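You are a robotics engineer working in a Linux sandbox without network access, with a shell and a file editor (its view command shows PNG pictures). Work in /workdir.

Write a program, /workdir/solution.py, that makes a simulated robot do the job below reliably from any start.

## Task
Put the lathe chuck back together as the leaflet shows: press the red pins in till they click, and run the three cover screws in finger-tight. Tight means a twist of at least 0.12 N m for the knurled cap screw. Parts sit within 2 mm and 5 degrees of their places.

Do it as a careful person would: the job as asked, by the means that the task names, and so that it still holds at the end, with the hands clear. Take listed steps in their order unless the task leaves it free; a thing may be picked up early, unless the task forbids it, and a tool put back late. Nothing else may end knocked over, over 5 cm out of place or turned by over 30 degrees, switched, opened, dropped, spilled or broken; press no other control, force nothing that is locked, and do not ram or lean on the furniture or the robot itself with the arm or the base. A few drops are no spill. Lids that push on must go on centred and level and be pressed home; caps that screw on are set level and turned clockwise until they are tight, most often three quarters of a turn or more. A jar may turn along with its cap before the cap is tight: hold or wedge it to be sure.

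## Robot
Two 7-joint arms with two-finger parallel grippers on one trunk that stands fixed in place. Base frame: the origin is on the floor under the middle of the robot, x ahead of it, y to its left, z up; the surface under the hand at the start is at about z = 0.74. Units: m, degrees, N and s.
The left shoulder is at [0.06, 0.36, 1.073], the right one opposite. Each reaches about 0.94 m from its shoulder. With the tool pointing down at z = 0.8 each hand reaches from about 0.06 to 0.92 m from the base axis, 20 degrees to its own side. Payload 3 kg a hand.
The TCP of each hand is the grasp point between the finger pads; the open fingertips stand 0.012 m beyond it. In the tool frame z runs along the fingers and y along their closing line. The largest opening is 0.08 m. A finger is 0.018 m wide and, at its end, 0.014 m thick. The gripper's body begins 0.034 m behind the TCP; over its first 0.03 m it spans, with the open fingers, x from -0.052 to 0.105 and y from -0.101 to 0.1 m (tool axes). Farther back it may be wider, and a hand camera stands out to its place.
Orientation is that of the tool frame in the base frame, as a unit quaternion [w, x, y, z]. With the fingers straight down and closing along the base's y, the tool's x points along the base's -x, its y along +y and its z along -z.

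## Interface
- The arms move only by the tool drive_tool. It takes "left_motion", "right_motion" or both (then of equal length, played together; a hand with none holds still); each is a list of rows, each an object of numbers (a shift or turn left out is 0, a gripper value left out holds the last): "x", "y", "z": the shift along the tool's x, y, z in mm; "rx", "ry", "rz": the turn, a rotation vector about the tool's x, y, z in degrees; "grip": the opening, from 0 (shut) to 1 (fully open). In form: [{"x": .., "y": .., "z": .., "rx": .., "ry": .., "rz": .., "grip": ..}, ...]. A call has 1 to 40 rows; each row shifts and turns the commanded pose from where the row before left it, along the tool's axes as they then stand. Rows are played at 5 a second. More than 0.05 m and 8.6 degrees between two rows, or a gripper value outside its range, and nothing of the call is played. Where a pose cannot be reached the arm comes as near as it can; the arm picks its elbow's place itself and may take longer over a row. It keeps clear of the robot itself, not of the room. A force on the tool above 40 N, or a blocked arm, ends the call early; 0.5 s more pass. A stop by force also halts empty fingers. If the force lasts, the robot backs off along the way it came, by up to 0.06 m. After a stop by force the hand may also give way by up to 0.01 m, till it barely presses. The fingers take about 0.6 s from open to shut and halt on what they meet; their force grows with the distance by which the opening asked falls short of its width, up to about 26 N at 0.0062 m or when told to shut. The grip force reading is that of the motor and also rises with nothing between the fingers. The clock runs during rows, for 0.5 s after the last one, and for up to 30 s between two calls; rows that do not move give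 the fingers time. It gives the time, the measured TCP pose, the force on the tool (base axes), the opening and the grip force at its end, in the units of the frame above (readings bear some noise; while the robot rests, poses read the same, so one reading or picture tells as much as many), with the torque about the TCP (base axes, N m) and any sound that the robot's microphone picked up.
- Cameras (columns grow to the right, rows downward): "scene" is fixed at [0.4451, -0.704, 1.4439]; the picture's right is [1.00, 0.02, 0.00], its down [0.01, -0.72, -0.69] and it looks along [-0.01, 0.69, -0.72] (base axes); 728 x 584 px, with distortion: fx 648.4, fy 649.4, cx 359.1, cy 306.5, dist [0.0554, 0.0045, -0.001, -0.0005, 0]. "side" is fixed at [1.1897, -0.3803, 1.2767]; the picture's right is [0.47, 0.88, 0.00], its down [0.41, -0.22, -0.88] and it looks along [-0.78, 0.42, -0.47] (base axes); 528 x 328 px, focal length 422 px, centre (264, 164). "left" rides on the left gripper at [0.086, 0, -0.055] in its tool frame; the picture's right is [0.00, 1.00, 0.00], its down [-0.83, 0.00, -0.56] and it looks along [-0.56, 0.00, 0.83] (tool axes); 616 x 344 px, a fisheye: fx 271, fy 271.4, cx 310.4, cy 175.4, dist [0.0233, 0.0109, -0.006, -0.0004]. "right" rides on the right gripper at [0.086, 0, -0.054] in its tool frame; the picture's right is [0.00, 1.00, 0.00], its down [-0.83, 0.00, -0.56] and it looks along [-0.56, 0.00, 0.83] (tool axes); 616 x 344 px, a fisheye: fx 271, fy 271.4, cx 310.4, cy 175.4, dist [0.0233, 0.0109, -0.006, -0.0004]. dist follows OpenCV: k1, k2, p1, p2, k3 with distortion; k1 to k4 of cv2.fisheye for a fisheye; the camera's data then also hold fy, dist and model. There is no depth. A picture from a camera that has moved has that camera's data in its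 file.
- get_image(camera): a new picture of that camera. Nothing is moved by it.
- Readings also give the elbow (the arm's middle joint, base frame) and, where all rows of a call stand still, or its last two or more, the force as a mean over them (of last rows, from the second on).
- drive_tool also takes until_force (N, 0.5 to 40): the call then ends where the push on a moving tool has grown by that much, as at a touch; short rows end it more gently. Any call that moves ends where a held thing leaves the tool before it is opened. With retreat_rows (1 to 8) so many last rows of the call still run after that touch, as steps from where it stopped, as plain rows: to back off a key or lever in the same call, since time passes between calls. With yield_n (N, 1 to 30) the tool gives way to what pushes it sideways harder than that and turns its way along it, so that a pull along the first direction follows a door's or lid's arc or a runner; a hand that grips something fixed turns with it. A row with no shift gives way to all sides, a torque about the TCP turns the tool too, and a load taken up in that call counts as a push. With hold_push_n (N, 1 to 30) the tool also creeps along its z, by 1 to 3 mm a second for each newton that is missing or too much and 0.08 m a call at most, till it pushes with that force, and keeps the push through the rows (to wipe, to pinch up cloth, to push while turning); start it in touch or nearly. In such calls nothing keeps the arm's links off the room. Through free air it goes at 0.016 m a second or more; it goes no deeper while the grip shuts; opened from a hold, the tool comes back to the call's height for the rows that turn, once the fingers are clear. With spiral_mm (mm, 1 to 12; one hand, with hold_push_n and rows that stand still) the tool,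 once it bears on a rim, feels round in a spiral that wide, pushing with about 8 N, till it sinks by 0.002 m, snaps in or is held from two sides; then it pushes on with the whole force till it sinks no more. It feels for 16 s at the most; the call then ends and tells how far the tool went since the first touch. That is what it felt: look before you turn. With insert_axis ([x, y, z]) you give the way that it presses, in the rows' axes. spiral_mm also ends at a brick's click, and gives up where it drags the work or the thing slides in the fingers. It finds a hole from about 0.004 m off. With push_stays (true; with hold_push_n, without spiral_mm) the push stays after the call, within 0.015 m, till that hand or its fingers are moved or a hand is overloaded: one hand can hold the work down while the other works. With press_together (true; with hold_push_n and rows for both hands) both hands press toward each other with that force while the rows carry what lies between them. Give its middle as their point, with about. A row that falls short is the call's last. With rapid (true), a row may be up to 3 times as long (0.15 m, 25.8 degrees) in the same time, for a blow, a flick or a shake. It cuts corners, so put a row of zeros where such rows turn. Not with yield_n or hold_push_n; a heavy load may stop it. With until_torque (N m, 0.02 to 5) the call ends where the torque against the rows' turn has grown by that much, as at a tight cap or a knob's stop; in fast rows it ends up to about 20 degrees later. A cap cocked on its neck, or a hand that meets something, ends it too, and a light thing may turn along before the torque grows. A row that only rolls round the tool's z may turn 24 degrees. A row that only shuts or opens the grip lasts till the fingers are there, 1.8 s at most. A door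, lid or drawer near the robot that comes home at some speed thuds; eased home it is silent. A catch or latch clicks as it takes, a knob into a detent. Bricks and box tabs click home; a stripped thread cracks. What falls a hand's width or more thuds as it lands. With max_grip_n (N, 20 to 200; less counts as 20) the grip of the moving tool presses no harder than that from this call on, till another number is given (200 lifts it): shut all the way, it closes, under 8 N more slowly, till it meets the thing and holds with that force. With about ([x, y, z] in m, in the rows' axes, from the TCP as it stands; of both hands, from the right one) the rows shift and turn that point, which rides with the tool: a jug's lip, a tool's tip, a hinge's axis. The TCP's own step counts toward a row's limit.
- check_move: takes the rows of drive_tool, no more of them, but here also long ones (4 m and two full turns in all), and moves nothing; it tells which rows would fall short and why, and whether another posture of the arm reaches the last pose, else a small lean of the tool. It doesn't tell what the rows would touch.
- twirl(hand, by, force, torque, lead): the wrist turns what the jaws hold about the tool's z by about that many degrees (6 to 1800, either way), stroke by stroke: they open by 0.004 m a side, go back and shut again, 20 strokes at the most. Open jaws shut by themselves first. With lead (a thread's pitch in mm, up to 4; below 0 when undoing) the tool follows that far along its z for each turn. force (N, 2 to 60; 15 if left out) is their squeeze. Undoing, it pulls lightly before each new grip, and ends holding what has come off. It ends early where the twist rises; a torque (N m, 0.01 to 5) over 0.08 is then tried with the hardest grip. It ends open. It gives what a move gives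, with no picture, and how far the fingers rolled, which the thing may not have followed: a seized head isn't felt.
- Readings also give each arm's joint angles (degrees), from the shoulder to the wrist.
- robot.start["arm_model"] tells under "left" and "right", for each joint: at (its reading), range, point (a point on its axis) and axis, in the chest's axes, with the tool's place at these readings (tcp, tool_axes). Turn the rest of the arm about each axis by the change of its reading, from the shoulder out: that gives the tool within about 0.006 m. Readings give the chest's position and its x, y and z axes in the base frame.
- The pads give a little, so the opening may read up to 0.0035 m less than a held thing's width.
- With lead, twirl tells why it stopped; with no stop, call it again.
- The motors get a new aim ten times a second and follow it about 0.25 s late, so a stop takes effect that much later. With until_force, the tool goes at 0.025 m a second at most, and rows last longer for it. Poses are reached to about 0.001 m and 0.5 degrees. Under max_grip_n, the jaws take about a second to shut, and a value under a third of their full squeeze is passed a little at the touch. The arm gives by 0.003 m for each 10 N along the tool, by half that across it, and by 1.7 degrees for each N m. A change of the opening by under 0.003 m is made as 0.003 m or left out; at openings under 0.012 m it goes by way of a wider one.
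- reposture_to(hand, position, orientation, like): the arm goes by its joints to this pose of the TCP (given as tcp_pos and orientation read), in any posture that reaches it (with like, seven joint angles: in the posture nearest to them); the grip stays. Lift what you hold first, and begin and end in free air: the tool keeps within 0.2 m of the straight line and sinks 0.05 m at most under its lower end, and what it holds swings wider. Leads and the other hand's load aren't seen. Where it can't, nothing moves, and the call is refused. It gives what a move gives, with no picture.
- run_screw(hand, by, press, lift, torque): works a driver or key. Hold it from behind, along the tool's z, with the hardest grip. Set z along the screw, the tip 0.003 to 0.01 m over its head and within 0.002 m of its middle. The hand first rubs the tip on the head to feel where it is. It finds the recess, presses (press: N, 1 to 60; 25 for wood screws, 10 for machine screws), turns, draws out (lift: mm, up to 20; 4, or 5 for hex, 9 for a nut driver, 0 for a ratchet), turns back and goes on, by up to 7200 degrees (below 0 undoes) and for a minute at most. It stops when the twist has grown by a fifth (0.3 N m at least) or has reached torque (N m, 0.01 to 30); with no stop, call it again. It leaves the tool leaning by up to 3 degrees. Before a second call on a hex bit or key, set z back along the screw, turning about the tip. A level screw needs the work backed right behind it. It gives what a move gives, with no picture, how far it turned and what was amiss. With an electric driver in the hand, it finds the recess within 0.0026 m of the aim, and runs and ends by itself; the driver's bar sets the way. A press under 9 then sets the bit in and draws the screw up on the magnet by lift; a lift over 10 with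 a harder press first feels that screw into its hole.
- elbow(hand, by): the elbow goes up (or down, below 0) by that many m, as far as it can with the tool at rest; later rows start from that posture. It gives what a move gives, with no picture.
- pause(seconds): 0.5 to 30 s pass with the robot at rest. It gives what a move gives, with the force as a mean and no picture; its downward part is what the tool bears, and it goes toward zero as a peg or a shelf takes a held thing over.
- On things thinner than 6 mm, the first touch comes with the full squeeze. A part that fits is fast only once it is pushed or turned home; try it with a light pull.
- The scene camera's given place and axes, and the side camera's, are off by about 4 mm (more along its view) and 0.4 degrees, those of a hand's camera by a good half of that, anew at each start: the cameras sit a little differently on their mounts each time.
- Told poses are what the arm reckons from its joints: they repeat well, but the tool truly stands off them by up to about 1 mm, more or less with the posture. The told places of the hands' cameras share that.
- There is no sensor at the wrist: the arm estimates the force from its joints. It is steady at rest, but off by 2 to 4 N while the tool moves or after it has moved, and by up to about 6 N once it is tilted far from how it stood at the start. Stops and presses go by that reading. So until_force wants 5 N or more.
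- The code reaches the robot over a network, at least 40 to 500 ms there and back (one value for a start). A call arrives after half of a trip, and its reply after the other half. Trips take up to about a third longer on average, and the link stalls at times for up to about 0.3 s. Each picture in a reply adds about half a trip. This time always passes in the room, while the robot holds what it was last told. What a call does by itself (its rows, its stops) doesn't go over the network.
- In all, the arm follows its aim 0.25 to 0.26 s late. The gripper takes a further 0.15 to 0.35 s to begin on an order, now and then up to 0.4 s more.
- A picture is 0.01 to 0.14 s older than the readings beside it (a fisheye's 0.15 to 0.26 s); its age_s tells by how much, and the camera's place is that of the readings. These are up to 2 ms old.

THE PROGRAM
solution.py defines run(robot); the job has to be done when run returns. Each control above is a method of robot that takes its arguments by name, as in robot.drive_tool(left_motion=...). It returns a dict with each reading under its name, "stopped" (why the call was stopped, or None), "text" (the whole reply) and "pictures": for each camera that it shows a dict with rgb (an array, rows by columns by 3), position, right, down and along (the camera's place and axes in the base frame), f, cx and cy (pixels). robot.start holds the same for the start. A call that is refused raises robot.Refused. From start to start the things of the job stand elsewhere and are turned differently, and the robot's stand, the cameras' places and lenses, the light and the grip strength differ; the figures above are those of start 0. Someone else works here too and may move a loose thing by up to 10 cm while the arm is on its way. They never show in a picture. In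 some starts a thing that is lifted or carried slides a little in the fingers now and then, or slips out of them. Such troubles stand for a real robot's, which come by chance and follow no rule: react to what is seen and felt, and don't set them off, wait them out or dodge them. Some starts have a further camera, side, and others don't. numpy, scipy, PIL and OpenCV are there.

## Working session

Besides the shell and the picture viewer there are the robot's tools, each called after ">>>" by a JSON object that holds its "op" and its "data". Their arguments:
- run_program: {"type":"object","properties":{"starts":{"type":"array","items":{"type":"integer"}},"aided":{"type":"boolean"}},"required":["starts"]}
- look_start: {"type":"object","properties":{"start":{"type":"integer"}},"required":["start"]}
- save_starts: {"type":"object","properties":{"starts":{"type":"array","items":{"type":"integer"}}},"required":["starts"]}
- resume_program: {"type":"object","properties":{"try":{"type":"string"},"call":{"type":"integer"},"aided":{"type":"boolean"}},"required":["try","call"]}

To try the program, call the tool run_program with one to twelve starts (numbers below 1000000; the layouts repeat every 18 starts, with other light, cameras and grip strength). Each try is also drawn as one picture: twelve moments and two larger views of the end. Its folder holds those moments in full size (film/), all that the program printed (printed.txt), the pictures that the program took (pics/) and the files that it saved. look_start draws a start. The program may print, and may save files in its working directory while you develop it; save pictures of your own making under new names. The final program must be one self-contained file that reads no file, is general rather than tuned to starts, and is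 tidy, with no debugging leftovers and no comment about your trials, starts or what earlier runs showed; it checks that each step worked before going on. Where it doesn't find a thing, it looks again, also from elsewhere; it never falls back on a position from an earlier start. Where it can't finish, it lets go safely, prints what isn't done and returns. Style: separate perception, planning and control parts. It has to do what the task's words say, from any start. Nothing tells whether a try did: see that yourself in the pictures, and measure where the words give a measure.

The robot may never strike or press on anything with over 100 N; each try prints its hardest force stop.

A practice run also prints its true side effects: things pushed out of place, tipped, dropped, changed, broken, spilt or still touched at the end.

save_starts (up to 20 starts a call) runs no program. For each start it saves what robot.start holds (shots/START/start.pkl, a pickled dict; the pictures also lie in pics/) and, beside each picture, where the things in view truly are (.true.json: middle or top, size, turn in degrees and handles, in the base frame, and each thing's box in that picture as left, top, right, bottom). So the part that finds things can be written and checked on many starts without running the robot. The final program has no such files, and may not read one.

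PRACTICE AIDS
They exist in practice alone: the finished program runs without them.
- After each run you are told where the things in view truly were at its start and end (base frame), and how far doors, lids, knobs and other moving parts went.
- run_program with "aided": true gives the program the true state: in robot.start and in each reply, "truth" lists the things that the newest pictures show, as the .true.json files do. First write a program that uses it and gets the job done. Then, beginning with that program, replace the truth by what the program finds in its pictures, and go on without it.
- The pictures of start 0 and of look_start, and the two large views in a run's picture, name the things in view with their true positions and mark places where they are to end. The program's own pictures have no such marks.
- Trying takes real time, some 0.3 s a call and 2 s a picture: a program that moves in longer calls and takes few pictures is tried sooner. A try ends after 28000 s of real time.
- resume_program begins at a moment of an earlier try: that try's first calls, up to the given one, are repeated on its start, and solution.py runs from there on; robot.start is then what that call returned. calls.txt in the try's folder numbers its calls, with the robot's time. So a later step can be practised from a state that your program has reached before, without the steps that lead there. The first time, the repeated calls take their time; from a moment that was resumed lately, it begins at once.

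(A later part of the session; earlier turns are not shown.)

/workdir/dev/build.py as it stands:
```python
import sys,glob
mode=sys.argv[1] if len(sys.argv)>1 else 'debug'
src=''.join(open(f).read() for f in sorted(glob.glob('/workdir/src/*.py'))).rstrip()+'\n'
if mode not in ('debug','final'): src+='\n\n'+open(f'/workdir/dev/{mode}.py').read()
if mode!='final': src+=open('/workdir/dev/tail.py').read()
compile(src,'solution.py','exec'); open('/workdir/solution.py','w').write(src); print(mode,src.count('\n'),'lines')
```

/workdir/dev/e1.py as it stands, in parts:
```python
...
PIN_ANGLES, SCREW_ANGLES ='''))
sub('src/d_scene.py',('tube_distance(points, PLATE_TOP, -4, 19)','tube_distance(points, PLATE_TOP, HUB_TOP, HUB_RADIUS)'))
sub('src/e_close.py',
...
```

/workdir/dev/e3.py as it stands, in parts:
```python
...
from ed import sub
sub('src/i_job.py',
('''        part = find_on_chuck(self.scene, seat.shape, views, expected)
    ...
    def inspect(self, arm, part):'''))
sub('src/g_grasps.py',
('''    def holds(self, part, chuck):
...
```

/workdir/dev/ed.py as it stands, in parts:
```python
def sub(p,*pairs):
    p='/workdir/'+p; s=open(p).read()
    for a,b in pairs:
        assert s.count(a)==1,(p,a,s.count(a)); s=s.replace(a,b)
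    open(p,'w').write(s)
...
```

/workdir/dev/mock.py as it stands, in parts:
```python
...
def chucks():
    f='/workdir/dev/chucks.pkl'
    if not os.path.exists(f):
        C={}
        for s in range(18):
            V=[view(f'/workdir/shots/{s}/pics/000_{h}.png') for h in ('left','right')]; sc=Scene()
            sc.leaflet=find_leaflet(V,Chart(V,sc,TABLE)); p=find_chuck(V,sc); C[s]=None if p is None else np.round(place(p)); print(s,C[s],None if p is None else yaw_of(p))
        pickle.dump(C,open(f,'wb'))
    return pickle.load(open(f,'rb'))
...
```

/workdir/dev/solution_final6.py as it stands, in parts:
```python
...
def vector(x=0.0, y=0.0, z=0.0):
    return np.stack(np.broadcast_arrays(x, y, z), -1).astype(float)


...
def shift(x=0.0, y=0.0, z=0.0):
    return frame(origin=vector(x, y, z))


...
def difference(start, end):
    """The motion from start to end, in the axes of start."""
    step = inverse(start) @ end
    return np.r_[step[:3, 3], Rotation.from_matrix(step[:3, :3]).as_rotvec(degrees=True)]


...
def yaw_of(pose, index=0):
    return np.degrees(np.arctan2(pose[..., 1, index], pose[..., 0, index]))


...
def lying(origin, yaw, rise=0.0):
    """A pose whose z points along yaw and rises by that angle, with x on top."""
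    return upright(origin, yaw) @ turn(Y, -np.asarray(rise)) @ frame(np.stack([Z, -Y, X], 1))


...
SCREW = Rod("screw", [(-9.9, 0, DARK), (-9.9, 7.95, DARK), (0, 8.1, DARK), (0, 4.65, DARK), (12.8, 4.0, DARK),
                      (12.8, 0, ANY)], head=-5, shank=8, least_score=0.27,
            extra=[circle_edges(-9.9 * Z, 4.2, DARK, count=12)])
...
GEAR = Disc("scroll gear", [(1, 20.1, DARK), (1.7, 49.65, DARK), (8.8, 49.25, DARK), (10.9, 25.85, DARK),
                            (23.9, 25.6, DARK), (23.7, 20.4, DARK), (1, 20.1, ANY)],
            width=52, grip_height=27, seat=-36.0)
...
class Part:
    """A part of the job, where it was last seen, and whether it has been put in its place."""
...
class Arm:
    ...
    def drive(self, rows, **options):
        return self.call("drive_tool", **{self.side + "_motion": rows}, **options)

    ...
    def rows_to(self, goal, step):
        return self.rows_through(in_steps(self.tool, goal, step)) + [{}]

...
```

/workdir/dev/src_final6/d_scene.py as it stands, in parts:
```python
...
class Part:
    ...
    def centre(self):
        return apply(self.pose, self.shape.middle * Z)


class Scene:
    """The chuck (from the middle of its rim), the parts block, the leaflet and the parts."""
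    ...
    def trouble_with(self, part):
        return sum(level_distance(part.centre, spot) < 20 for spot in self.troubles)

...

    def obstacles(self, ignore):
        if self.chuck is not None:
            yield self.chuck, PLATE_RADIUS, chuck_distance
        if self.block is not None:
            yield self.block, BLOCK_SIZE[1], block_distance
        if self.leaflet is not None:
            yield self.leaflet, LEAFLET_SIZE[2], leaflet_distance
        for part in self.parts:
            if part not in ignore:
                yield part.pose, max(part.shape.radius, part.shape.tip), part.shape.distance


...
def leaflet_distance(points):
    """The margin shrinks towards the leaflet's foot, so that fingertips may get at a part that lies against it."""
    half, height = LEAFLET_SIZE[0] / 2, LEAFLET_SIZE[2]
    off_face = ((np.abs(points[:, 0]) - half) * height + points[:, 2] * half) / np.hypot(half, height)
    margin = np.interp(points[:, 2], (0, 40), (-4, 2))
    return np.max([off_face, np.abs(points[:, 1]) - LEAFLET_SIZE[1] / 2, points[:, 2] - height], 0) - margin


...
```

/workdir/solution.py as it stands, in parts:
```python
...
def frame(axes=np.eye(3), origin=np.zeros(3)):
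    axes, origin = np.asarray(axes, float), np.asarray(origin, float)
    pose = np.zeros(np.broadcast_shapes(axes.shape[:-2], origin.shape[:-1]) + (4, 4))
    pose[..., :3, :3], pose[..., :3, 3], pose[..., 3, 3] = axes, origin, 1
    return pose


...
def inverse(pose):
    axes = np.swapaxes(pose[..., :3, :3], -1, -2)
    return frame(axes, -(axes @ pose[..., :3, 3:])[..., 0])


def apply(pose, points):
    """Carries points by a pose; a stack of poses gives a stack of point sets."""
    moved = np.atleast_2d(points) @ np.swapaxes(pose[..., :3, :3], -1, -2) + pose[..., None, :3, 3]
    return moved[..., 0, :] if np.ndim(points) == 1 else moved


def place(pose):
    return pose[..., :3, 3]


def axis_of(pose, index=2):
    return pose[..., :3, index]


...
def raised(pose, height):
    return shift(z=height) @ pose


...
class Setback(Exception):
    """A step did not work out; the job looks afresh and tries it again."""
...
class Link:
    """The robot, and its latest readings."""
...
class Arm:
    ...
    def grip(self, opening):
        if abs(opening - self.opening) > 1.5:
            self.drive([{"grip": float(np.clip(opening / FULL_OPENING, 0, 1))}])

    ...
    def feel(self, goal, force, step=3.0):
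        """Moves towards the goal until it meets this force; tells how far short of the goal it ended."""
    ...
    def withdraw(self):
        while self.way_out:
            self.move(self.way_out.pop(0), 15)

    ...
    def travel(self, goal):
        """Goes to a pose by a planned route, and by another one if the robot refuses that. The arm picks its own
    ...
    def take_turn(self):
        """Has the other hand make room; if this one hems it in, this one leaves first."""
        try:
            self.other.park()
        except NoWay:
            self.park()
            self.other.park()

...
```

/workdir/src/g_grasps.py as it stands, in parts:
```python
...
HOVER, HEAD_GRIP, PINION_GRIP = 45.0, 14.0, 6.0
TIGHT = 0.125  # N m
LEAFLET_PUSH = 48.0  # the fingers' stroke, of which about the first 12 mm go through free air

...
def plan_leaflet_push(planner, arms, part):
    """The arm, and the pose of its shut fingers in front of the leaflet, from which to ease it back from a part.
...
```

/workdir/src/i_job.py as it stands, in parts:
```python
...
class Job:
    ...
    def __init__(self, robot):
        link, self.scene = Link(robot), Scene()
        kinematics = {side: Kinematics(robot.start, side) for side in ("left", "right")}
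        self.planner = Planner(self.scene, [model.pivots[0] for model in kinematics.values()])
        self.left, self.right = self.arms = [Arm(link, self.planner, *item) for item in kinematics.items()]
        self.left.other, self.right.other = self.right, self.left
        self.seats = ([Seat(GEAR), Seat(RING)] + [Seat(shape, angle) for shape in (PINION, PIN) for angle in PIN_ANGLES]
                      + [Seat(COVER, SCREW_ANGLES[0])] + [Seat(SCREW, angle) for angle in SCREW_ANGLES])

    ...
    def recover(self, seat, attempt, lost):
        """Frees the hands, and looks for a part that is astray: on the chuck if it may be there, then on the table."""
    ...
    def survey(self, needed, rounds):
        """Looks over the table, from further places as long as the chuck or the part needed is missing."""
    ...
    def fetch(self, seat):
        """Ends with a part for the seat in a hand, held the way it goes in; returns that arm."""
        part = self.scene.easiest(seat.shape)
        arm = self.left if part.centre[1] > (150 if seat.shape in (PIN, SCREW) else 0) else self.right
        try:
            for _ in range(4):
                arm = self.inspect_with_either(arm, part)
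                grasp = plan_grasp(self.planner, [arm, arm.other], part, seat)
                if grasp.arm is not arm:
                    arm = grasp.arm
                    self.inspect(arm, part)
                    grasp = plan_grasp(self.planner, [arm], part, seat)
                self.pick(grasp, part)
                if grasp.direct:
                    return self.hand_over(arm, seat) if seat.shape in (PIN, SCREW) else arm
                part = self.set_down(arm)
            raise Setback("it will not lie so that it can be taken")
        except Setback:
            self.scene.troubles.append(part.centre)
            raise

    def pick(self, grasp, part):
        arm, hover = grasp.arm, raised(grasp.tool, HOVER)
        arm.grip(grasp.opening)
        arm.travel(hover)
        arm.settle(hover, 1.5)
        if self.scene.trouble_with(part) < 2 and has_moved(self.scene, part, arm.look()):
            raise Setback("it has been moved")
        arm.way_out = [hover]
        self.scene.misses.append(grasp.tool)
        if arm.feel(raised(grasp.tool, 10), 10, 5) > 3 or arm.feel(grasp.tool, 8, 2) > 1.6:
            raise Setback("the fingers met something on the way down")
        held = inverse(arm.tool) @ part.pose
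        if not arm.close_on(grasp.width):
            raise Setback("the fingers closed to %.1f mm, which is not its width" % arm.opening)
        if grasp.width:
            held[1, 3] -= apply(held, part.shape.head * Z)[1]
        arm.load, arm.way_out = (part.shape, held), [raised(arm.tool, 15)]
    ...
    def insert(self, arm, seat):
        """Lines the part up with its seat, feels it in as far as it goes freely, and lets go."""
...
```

```bash
cd /workdir && python - <<'E'
import sys; sys.path.insert(0,'/workdir/dev')
from ed import sub
sub('src/g_grasps.py',
("LEAFLET_PUSH = 48.0  # the fingers' stroke, of which about the first 12 mm go through free air",
 "LEAFLET_PUSH = 44.0  # the fingers' stroke, which begins in free air; the leaflet may not end 5 cm out of place"))
sub('src/i_job.py',
("""            raise Setback("it will not lie so that it can be taken")
        except Setback:
            self.scene.troubles.append(part.centre)
            raise
""","""            raise Setback("it will not lie so that it can be taken")
        except Setback as setback:
            self.scene.troubles.append(part.centre)
            if isinstance(setback, NoGrip) and self.scene.trouble_with(part) > 1 and self.scene.by_leaflet(part):
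                self.ease_leaflet(part)
            raise

    def ease_leaflet(self, part):
        \"\"\"Slides the leaflet back a little from a part that lies at its foot; only once, so that it stays in place.\"\"\"
        if self.leaflet_eased:
            return
        arm, tool = plan_leaflet_push(self.planner, self.arms, part)
        arm.take_turn()
        arm.grip(0)
        arm.travel(raised(tool, HOVER))
        arm.way_out = [raised(tool, HOVER)]
        if arm.feel(tool, 8) < 3:
            self.leaflet_eased, arm.way_out = True, [tool] + arm.way_out
            arm.feel(frame(origin=LEAFLET_PUSH * axis_of(self.scene.leaflet, 0)) @ tool, 12, 2)
        arm.withdraw()
"""),
("""        link, self.scene = Link(robot), Scene()
""","""        link, self.scene, self.leaflet_eased = Link(robot), Scene(), False
"""))
sub('src/d_scene.py',
("""    def obstacles(self, ignore):
""","""    def by_leaflet(self, part):
        return self.leaflet is not None and leaflet_distance(apply(inverse(self.leaflet), part.centre[None]))[0] < 70

    def obstacles(self, ignore):
"""))
E
python dev/build.py final; awk 'length>120' solution.py; cat dev/dz2.py; cat dev/mock.py; cat dev/core.py; ls dev; cat runs/051_start25206/printed.txt | head -40
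```

```text
final 2223 lines
from dz1 import *
def sample(s,n,seed):
    rng=np.random.default_rng(seed*100+s); J=assembled(s,upright(vector(907.7,-7.4,740),1.3) if s==6 else None); sc=J.scene; out=[]
    cy=apply(inverse(sc.leaflet),place(sc.chuck))[1]
    while len(out)<n:
        sh=(SCREW,PIN)[len(out)%2]; d=rng.uniform(6,40); y=rng.uniform(-150,150)+cy
        if abs(y)>205: continue
        c=apply(sc.leaflet,vector(-96.5-d,y,sh.radius)); p=lying(c,rng.uniform(0,360))@shift(z=-sh.middle)
        p=settled(sc,sh,p)
        if leaflet_distance(apply(inverse(sc.leaflet)@p,sh.skin)).min()<3: continue
        if sc.clearance(apply(p,sh.skin)).min()<0: continue
        out.append((Part(sh,p),d,y-cy))
    return J,out
def fine(part,turns,pitches,sides,outs,spares=(5,)):
    shape=part.shape
    turned, pitch, sideways, outward = combinations(turns,pitches,sides,outs)
    bearing = yaw_of(part.pose, 2) + turned
    along = shape.head + (shape.middle - shape.head) * np.abs(heading(turned)[:, 1]) * np.hypot(*axis_of(part.pose)[:2])
    aim, across = apply(part.pose, along[:, None] * Z), heading(bearing + 90)
    reach = ((apply(part.pose, shape.skin) - aim[:, None]) * across[:, None]).sum(-1)
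    aim += across * (reach.max(1) + reach.min(1))[:, None] / 2
    tools = downward(aim, bearing, pitch) @ shift(x=-sideways, z=-outward)
    return tools,np.ptp(reach,axis=1).max()+5,np.c_[wrap(bearing),pitch,sideways,outward]
def best(J,part,tools,op,par):
    P=J.planner
    keep=np.abs(par[:,0])<75; tools,par=tools[keep],par[keep]
    room,above=np.hstack([P.room(tools[i:i+200],op) for i in range(0,len(tools),200)])
    room=np.where(above>-0.1,room,-99); i=np.argsort(-room)[:30]
    ok=False
    if room[i[0]]>0: ok=any(np.isfinite(approach_costs(P,a,tools[i],op)).any() for a in J.arms)
    return room[i[0]],ok,par[i[0]]
if __name__=='__main__':
  for s in map(int,sys.argv[1:]):
    J,S=sample(s,12,0)
    for part,d,y in S:
        a=best(J,part,*fine(part,range(0,360,15),(-22,-11,0,6,12,18,25,34,45),(-5.5,0,5.5),(5.5,7,8.5,9.8)))
        b=best(J,part,*fine(part,range(0,360,10),range(12,55,3),(-6.5,0),(7,8.5,9.8)))
        print(s,part.shape.name[-3:],'d%2d y%4d'%(d,y),'now %5.1f %s'%a[:2],a[2],'fine %5.1f %s'%b[:2],b[2],flush=True)
from core import *
import os
class FakeRobot:
    class Refused(Exception): pass
    def __init__(s,st): s.start=st
def chucks():
    f='/workdir/dev/chucks.pkl'
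    if not os.path.exists(f):
        C={}
        for s in range(18):
            V=[view(f'/workdir/shots/{s}/pics/000_{h}.png') for h in ('left','right')]; sc=Scene()
            sc.leaflet=find_leaflet(V,Chart(V,sc,TABLE)); p=find_chuck(V,sc); C[s]=None if p is None else np.round(place(p)); print(s,C[s],None if p is None else yaw_of(p))
        pickle.dump(C,open(f,'wb'))
    return pickle.load(open(f,'rb'))
def put(arm,pose,opening=80.):
    r=arm.link.reply; x,y,z,w=Rotation.from_matrix(pose[:3,:3]).as_quat(); r[arm.side+'_tcp_pos']=place(pose)/1000; r[arm.side+'_orientation']=[w,x,y,z]
    r[arm.side+'_joint angles']=arm.kinematics.solve(pose[None])[0][0]; r[arm.side+'_width']=opening/1000
def job(s,seed=0):
    rng=np.random.default_rng(seed+s); J=Job(FakeRobot(dict(start_of(s)))); sc=J.scene; c=chucks()[s%18]
    sc.chuck=upright(vector(20+50*round((c[0]-20)/50),50*round(c[1]/50),810)); T=truth(s); sc.back_wall=sc.chuck[0,3]+445
    for t in T:
        c=1000*np.array(t['centre']); n=t['name']
        if n=='leaflet': sc.leaflet=upright(vector(*c[:2],740),t['yaw']+90)
        if n=='parts block': sc.block=upright(vector(*c[:2],740),t['yaw']+90)
    if sc.leaflet is None: sc.leaflet=upright(vector(900,150,740))
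    sc.parts=[Part(PINION,p) for p in cradles(sc.block)]
    for t in T:
        c=1000*np.array(t['centre']); n=t['name']
        for k,sh in (('gear',GEAR),('ring',RING),('cover',COVER)):
            if k in n: sc.parts.append(Part(sh,upright(vector(*c[:2],740),t['yaw'])))
        for k,sh in (('retaining',PIN),('screw',SCREW)):
            if k in n:
                best=None
                for yaw in rng.permutation([0,90,180,270]):
                    p=lying(c,t['yaw']+yaw,t['tilt']-90)@shift(z=-sh.middle); pts=apply(p,np.vstack([r.point for r in sh.rims])); room=sc.clearance(pts).min()
                    if best is None or min(room,0)>best[0]: best=(min(room,0),p)
                sc.parts.append(Part(sh,settled(sc,sh,best[1])))
    g=Chart.GRID[::4,::4].reshape(-1,3)+TABLE*Z; g=g[(g[:,0]>290)&(g[:,0]<900)&(abs(g[:,1])<520)]; sc.free_table=g[sc.clearance(g+7*Z)>45]
    for a in J.arms: a.chuck=sc.chuck; put(a,downward(vector(400,470*a.sign,1050),180)); a.parked=True
    return J
if __name__=='__main__': print(chucks())
"""Loads src/*.py into one namespace for offline tests."""
import glob,json,sys,time
sys.path.insert(0,'/workdir/dev')
for _f in sorted(glob.glob('/workdir/src/*.py')): exec(compile(open(_f).read(),_f,'exec'))
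from montage import montage
from lay import truth
np.set_printoptions(precision=2,suppress=True,linewidth=200)
def told_camera_pose(picture):
    u, _, v = np.linalg.svd(np.array([picture["right"], picture["down"], picture["along"]], float).T)
    return frame(u @ v, 1000 * np.array(picture["position"]))
def pic(f):
    d=json.load(open(f[:-4]+'.json')); d['rgb']=cv2.imread(f)[...,::-1].copy(); return d
import pickle,functools
@functools.cache
def start_of(s): return pickle.load(open(f'/workdir/shots/{s}/start.pkl','rb'))
@functools.cache
def told_mount(s,h):
    st=start_of(s); q=st[h+'_orientation']; T=frame(Rotation.from_quat([*q[1:],q[0]]).as_matrix(),1000*np.array(st[h+'_tcp_pos']))
    return inverse(T)@told_camera_pose(st['pictures'][h])
@functools.cache
def true_mount(s,h): return calibrate_mount([view(f'/workdir/shots/{s}/pics/000_{h}.png',cal=False)]).pose
def view(f,opening=80.,cal=True):
    import re
    s=int(re.search(r'(?:shots/|_start)(\d+)/',f).group(1)); h='left' if 'left' in f.split('/')[-1] else 'right'; p=pic(f)
    v=View(p,told_camera_pose(p)@inverse(told_mount(s,h)),true_mount(s,h) if cal else told_mount(s,h),opening); v.file=f; return v
COL={0:(255,255,255),1:(0,255,255),2:(255,0,255),3:(255,255,0),4:(0,0,255),5:(0,255,0),6:(0,128,255)}
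def overlay(v,items,size=360,margin=12,gamma=.75,box=None):
    """items: (shape,pose) list; crops around the first"""
    pts=[];cols=[]
    for k,(sh,po) in enumerate(items):
        e=sh.outline(apply(inverse(po),place(v.pose))); P=apply(po,e.point); ok=v.sees(P); px=v.project(P)[ok]
        if k==0 and box is None:
            if not len(px): px=np.array([v.centre])
            c=(px.min(0)+px.max(0))/2; h=(px.max(0)-px.min(0)).max()/2+margin; box=(c,h)
        pts+=list(px); cols+=[(200,200,200) if a==b else COL[max(a,b) if min(a,b)==0 else a] for a,b in zip(e.inside[ok],e.outside[ok])]
    c,h=box; s=size/(2*h); M=np.array([[s,0,size/2-s*c[0]],[0,s,size/2-s*c[1]]])
    im=cv2.imread(v.file) if hasattr(v,'file') else v.rgb[...,::-1]
    im=cv2.warpAffine((255*(im/255.)**gamma).astype(np.uint8),M,(size,size),flags=cv2.INTER_CUBIC)
    for p,k in zip(pts,cols): cv2.circle(im,tuple(int(x) for x in np.round((M@np.r_[p,1])*16)),20,k,-1,cv2.LINE_AA,4)
    return im
def rim_report(shape,items,reach=3):
    """items: (view,pose). Per (z,r) circle: least-squares dz, dr."""
    G={}
    for v,po in items:
        m=match_edges(shape,po,v,reach)
        if not m: continue
        rad=unit(m.point*[1,1,0]); e=lambda d:((v.project(apply(po,m.point+d))-m.pixel)*m.normal).sum(1)
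        e0=e(0); J=np.stack([e(.1*Z)-e0,e(.1*rad)-e0],1)*10
        for p,j,r,w in zip(m.point,J,e0,m.weight):
            k=(round(p[2],2),round(np.hypot(*p[:2]),2))
            if any(abs(k[0]-z)<.01 and abs(k[1]-q)<.01 for z,q in zip(shape.z,shape.r)): G.setdefault(k,[]).append((*j,r,w))
    for k,a in sorted(G.items()):
        a=np.array(a); x=np.zeros(2)
        for _ in range(8):
            w=a[:,3]/(1+((a[:,:2]@x+a[:,2])/.7)**2); x=-np.linalg.solve((a[:,:2].T*w)@a[:,:2]+.05*np.eye(2),(a[:,:2].T*w)@a[:,2])
        print('  ',shape.name,(float(k[0]),float(k[1])),'->',np.array(k)+x,'n',len(a),'w',round(a[:,3].mean(),2))
class Run:
    def __init__(s,d):
        s.d=glob.glob(f'/workdir/runs/{d}*')[0] if not d.startswith('/') else d; s.rec=pickle.load(open(s.d+'/rec.pkl','rb'))
        s.files=[f for f in sorted(glob.glob(s.d+'/pics/*.png'),key=lambda f:int(f.split('/')[-1].split('_')[0])) if not f.split('/')[-1].startswith('000')]
        s.m={}; s.start=int(s.d.split('start')[-1].split('_')[0])
    def side(s,i): return 'left' if 'left' in s.files[i].split('/')[-1] else 'right'
    def view(s,i,mount=None,tool=None,opening='rec'):
        r=s.rec['views'][i]; v=View(pic(s.files[i]),r['tool'] if tool is None else tool,s.mount(s.side(i)) if mount is None else mount,r['opening'] if opening=='rec' else opening); v.file=s.files[i]; return v
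    def mount(s,side):
        if side not in s.m: s.m[side]=calibrate_mount([s.view(i,CAMERA_MOUNT) for i in [i for i in range(len(s.rec['views'])) if s.side(i)==side][:2]]).pose
        return s.m[side]
    def fit(s,k):
        f=s.rec['fits'][k]; return SHAPES[f['shape']],[s.view(i,m,t,o) for i,t,m,o in f['views']],f
SHAPES={sh.name:sh for sh in (PIN,SCREW,PINION,GEAR,RING,COVER,CHUCK,BLOCK,LEAFLET)}
b1.py
ba1.npy
ba1.py
build.py
cam0.py
chucks.pkl
close.pkl
col1.py
core.py
dz0.py
dz1.py
dz2.py
dz3.py
e1.py
e10.py
e2.py
e3.py
e4.py
e5.py
e6.py
e7.py
e8.py
e9.py
ed.py
h1.py
h2.py
h3.py
h4.py
h5.pkl
h5.py
h6.py
h7.py
h8.py
h9.py
held.pkl
ho.py
k1.py
k2.py
k3.py
k4.py
k4a.txt
k4b.txt
k5.py
k6.py
k7.py
k8.py
k9.py
lay.py
lg.sh
lib0.py
lib1.py
m.png
m1.png
m2.png
me1.py
me2.py
mock.py
montage.py
p1.py
p10.py
p11.py
p12.py
p13.py
p14.py
p15.py
p2.out
p2.py
p2a.out
p2a.txt
p2b.out
p2b.txt
p3.py
p4.py
p5.py
p6.py
p7.py
p8.py
p9.py
pin21.pkl
probe_head.py
q1.py
q2.py
q3.py
q4.py
q5.py
q6.py
s1.png
s1.py
s2.png
s2.py
sheet.py
show.py
slips.py
solution_022.py
solution_028.py
solution_031.py
solution_final1.py
solution_final2.py
solution_final3.py
solution_final4.py
solution_final5.py
solution_final6.py
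src_final1
src_final2
src_final3
src_final4
src_final5
src_final6
t1.py
t2.py
t3.py
t4.py
t5.py
t6.py
t7.py
t8.py
t9.py
t_ring.py
t_ring2.py
t_ring3.py
tail.py
tw.sh
u1.py
vf.py
x1.py
x2.py
x3.py
x_cov.py
x_dip.py
x_drop.py
x_drop2.py
x_foot.py
x_foot2.py
x_leaf.py
x_press.py
x_roll.py
x_tq.py
x_tq2.py
Setback with the screw: it is not where it was seen.
Setback with the screw: no hand can get at the screw.
Setback with the screw: no hand can get at the screw.
Setback with the screw: no hand can get at the screw.
Setback with the screw: no hand can get at the screw.
Setback with the screw: no hand can get at the screw.
Setback with the screw: no hand can get at the screw.
Setback with the screw: no hand can get at the screw.
Setback with the screw: no hand can get at the screw.
Setback with the screw: no hand can get at the screw.
Setback with the screw: no hand can get at the screw.
Setback with the screw: no hand can get at the screw.
Setback with the screw: no hand can get at the screw.
Not done: the screw at 300 degrees round the chuck.
```

```bash
cd /workdir && python - <<'E'
import sys; sys.path.insert(0,'/workdir/dev')
from ed import sub
sub('src/i_job.py',
("""            arm.feel(frame(origin=LEAFLET_PUSH * axis_of(self.scene.leaflet, 0)) @ tool, 12, 2)
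""","""            end = frame(origin=LEAFLET_PUSH * axis_of(self.scene.leaflet, 0)) @ tool
            arm.drive(arm.rows_to(end, 2), until_force=15)
"""))
E
cat > dev/x_leaf2.py <<'E'
def run(robot):
    J = Job(robot); sc = J.scene
    J.survey(GEAR, 1)
    L0 = sc.leaflet.copy()
    print('leaflet', place(sc.leaflet), yaw_of(sc.leaflet))
    cy = apply(inverse(L0), place(sc.chuck))[1]
    part = Part(SCREW, lying(apply(L0, vector(-96.5 - 22, np.clip(cy + 30, -180, 180), SCREW.radius)), 70) @ shift(z=-SCREW.middle))
    sc.parts.append(part)
    print('by leaflet', sc.by_leaflet(part), part.centre)
    J.ease_leaflet(part)
    print('eased', J.leaflet_eased)
    J.recover(J.seats[0], 1, False)
    print('leaflet', place(sc.leaflet), yaw_of(sc.leaflet), 'moved', difference(L0, sc.leaflet))
E
python dev/build.py x_leaf2
```

```text
x_leaf2 2322 lines
```

>>> {"op": "run_program", "data": {"starts": [6,3,10,15], "aided": true}}

```text
start 6: the program ran to its end; ended at 100 s after 37 calls; force stops 0; side effects: none; picture: runs/053_start6/film.png
truly, at the start (base frame, m): scroll gear middle [0.678, 0.209, 0.752], turned 56.0 degrees; thrust ring middle [0.487, 0.232, 0.744], turned -150.0 degrees; back cover middle [0.663, 0.407, 0.75], turned 126.0 degrees; pinion middle [0.618, -0.155, 0.761], turned -92.0 degrees; pinion middle [0.616, -0.22, 0.761], turned -92.0 degrees; pinion middle [0.614, -0.285, 0.761], turned -92.0 degrees; retaining pin middle [0.457, 0.046, 0.746], turned -95.0 degrees; knurled cap screw middle [0.741, 0.016, 0.748], turned -176.0 degrees; retaining pin middle [0.521, -0.179, 0.746], turned 140.0 degrees; knurled cap screw middle [0.878, -0.325, 0.748], turned 141.0 degrees; retaining pin middle [0.771, -0.073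, 0.746], turned -10.0 degrees; knurled cap screw middle [0.7, -0.079, 0.748], turned 57.0 degrees; parts block middle [0.66, -0.222, 0.749], turned -92.0 degrees; leaflet middle [0.906, -0.01, 0.873], turned -88.0 degrees
truly, at the end (base frame, m): scroll gear middle [0.678, 0.209, 0.752], turned 56.0 degrees; thrust ring middle [0.487, 0.232, 0.744], turned -150.0 degrees; back cover middle [0.663, 0.407, 0.75], turned 126.0 degrees; pinion middle [0.618, -0.155, 0.761], turned -92.0 degrees; pinion middle [0.616, -0.22, 0.761], turned -92.0 degrees; pinion middle [0.614, -0.285, 0.761], turned -92.0 degrees; retaining pin middle [0.457, 0.046, 0.746], turned -95.0 degrees; knurled cap screw middle [0.741, 0.016, 0.748], turned -176.0 degrees; retaining pin middle [0.521, -0.179, 0.746], turned 140.0 degrees; knurled cap screw middle [0.878, -0.325, 0.748], turned 141.0 degrees; retaining pin middle [0.771, -0.073, 0.746], turned -10.0 degrees; knurled cap screw middle [0.7, -0.079, 0.748], turned 57.0 degrees; parts block middle [0.66, -0.222, 0.749], turned -92.0 degrees; leaflet middle [0.928, -0.012, 0.873], turned -92.0 degrees
leaflet [908.31  -9.91 740.31] 1.6891770635698584
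by leaflet True [786.95  85.27 748.41]
eased True
leaflet [930.02 -11.65 740.68] -1.5649348273311905 moved [21.65 -2.38  0.37  0.    0.   -3.25]
cpu 26 calls 37 pics 12

start 3: the program ran to its end; ended at 91 s after 40 calls; force stops 0; side effects: none; picture: runs/053_start3/film.png
truly, at the start (base frame, m): scroll gear middle [0.558, 0.192, 0.752], turned 62.0 degrees; thrust ring middle [0.303, 0.059, 0.744], turned -169.0 degrees; back cover middle [0.433, 0.389, 0.75], turned -172.0 degrees; pinion middle [0.45, -0.155, 0.761], turned -90.0 degrees; pinion middle [0.45, -0.22, 0.761], turned -90.0 degrees; pinion middle [0.45, -0.285, 0.761], turned -90.0 degrees; retaining pin middle [0.343, -0.259, 0.746], turned -94.0 degrees; knurled cap screw middle [0.467, -0.366, 0.748], turned -84.0 degrees; retaining pin middle [0.587, -0.07, 0.746], turned 143.0 degrees; knurled cap screw middle [0.326, -0.085, 0.748], turned -101.0 degrees; retaining pin middle [0.312, -0.15, 0.746], turned -56.0 degrees; knurled cap screw middle [0.62, 0.03, 0.748], turned -130.0 degrees; leaflet middle [0.767, 0.131, 0.873], turned -92.0 degrees; parts block middle [0.494, -0.22, 0.749], turned -90.0 degrees; lid middle [1.035, -0.26, 1.065], turned 90.0 degrees
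truly, at the end (base frame, m): scroll gear middle [0.558, 0.192, 0.752], turned 62.0 degrees; thrust ring middle [0.303, 0.059, 0.744], turned -169.0 degrees; back cover middle [0.433, 0.389, 0.75], turned -172.0 degrees; pinion middle [0.45, -0.155, 0.761], turned -90.0 degrees; pinion middle [0.45, -0.22, 0.761], turned -90.0 degrees; pinion middle [0.45, -0.285, 0.761], turned -90.0 degrees; retaining pin middle [0.343, -0.259, 0.746], turned -94.0 degrees; knurled cap screw middle [0.467, -0.366, 0.748], turned -84.0 degrees; retaining pin middle [0.587, -0.07, 0.746], turned 143.0 degrees; knurled cap screw middle [0.326, -0.085, 0.748], turned -101.0 degrees; retaining pin middle [0.312, -0.15, 0.746], turned -56.0 degrees; knurled cap screw middle [0.62, 0.03, 0.748], turned -130.0 degrees; lid middle [1.035, -0.26, 1.065], turned 90.0 degrees; cutting fluid bottle middle [1.035, -0.26, 0.961], turned 90.0 degrees; parts block middle [0.494, -0.22, 0.749], turned -90.0 degrees; measuring jug middle [1.065, -0.11, 0.922], turned 120.0 degrees
leaflet [770.47 129.79 739.83] -1.922219123633527
by leaflet True [650.03  73.91 747.93]
eased True
leaflet [798.58 134.31 739.73] 1.3253107848400418 moved [27.95  5.46 -0.1  -0.   -0.    3.25]
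cpu 25 calls 40 pics 12

start 10: the program ran to its end; ended at 97 s after 38 calls; force stops 0; side effects: none; picture: runs/053_start10/film.png
truly, at the start (base frame, m): scroll gear middle [0.387, 0.12, 0.752], turned -92.0 degrees; thrust ring middle [0.421, 0.297, 0.744], turned -72.0 degrees; back cover middle [0.583, 0.177, 0.75], turned 48.0 degrees; pinion middle [0.5, -0.205, 0.761], turned -90.0 degrees; pinion middle [0.5, -0.27, 0.761], turned -90.0 degrees; pinion middle [0.5, -0.335, 0.761], turned -90.0 degrees; retaining pin middle [0.81, -0.276, 0.746], turned 101.0 degrees; knurled cap screw middle [0.527, -0.422, 0.748], turned 36.0 degrees; retaining pin middle [0.375, 0.029, 0.746], turned -119.0 degrees; knurled cap screw middle [0.47, -0.127, 0.748], turned -122.0 degrees; retaining pin middle [0.415, -0.276, 0.746], turned -154.0 degrees; knurled cap screw middle [0.64, -0.107, 0.748], turned 59.0 degrees; parts block middle [0.544, -0.27, 0.749], turned -90.0 degrees; leaflet middle [0.818, -0.011, 0.873], turned -81.0 degrees
truly, at the end (base frame, m): scroll gear middle [0.387, 0.12, 0.752], turned -92.0 degrees; thrust ring middle [0.421, 0.297, 0.744], turned -72.0 degrees; back cover middle [0.583, 0.177, 0.75], turned 48.0 degrees; pinion middle [0.5, -0.205, 0.761], turned -90.0 degrees; pinion middle [0.5, -0.27, 0.761], turned -90.0 degrees; pinion middle [0.5, -0.335, 0.761], turned -90.0 degrees; retaining pin middle [0.81, -0.276, 0.746], turned 101.0 degrees; knurled cap screw middle [0.527, -0.422, 0.748], turned 36.0 degrees; retaining pin middle [0.375, 0.029, 0.746], turned -119.0 degrees; knurled cap screw middle [0.47, -0.127, 0.748], turned -122.0 degrees; retaining pin middle [0.415, -0.276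, 0.746], turned -154.0 degrees; knurled cap screw middle [0.64, -0.107, 0.748], turned 59.0 degrees; parts block middle [0.544, -0.27, 0.749], turned -90.0 degrees; cutting fluid bottle middle [1.085, -0.31, 0.961], turned 90.0 degrees; leaflet middle [0.839, -0.009, 0.873], turned -83.0 degrees
leaflet [818.2   -9.   740.84] 9.238923033629897
by leaflet True [687.24  58.04 748.94]
eased True
leaflet [839.84  -7.05 741.55] 6.655996938879607 moved [21.67 -1.55  0.71  0.    0.   -2.58]
cpu 26 calls 38 pics 12

start 15: the program ran to its end; ended at 99 s after 38 calls; force stops 0; side effects: none; picture: runs/053_start15/film.png
truly, at the start (base frame, m): scroll gear middle [0.614, 0.106, 0.752], turned -73.0 degrees; thrust ring middle [0.397, 0.121, 0.744], turned -142.0 degrees; back cover middle [0.544, 0.352, 0.75], turned -150.0 degrees; pinion middle [0.507, -0.288, 0.761], turned -77.0 degrees; pinion middle [0.521, -0.351, 0.761], turned -77.0 degrees; pinion middle [0.536, -0.414, 0.761], turned -77.0 degrees; retaining pin middle [0.42, -0.131, 0.746], turned -148.0 degrees; knurled cap screw middle [0.42, 0.035, 0.748], turned 133.0 degrees; retaining pin middle [0.624, -0.216, 0.746], turned 46.0 degrees; knurled cap screw middle [0.707, -0.092, 0.748], turned -90.0 degrees; retaining pin middle [0.724, -0.36, 0.746], turned -8.0 degrees; knurled cap screw middle [0.532, -0.185, 0.748], turned -129.0 degrees; parts block middle [0.564, -0.341, 0.749], turned -77.0 degrees
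truly, at the end (base frame, m): scroll gear middle [0.614, 0.106, 0.752], turned -73.0 degrees; thrust ring middle [0.397, 0.121, 0.744], turned -142.0 degrees; back cover middle [0.544, 0.352, 0.75], turned -150.0 degrees; pinion middle [0.507, -0.288, 0.761], turned -77.0 degrees; pinion middle [0.521, -0.351, 0.761], turned -77.0 degrees; pinion middle [0.536, -0.414, 0.761], turned -77.0 degrees; retaining pin middle [0.42, -0.131, 0.746], turned -148.0 degrees; knurled cap screw middle [0.42, 0.035, 0.748], turned 133.0 degrees; retaining pin middle [0.624, -0.216, 0.746], turned 46.0 degrees; knurled cap screw middle [0.707, -0.092, 0.748], turned -90.0 degrees; retaining pin middle [0.724, -0.36, 0.746], turned -8.0 degrees; knurled cap screw middle [0.532, -0.185, 0.748], turned -129.0 degrees; parts block middle [0.564, -0.341, 0.749], turned -77.0 degrees; leaflet middle [0.91, -0.105, 0.873], turned -99.0 degrees; lid middle [1.135, -0.36, 1.065], turned 90.0 degrees; cutting fluid bottle middle [1.135, -0.36, 0.961], turned 90.0 degrees
leaflet [879.72 -93.92 740.43] -6.664730187668961
by leaflet True [766.46 -42.17 748.53]
eased True
leaflet [ 913.62 -104.52  740.71] -8.857396183325594 moved [34.9  -6.6   0.28  0.    0.   -2.19]
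cpu 26 calls 38 pics 12
```

```bash
cd /workdir && python dev/build.py final && awk 'length>120' solution.py; cp solution.py dev/solution_final7.py; rm -rf dev/src_final7; cp -r src dev/src_final7; python -m pyflakes solution.py 2>&1 | head
```

```text
final 2224 lines
python3.13: No module named pyflakes
```

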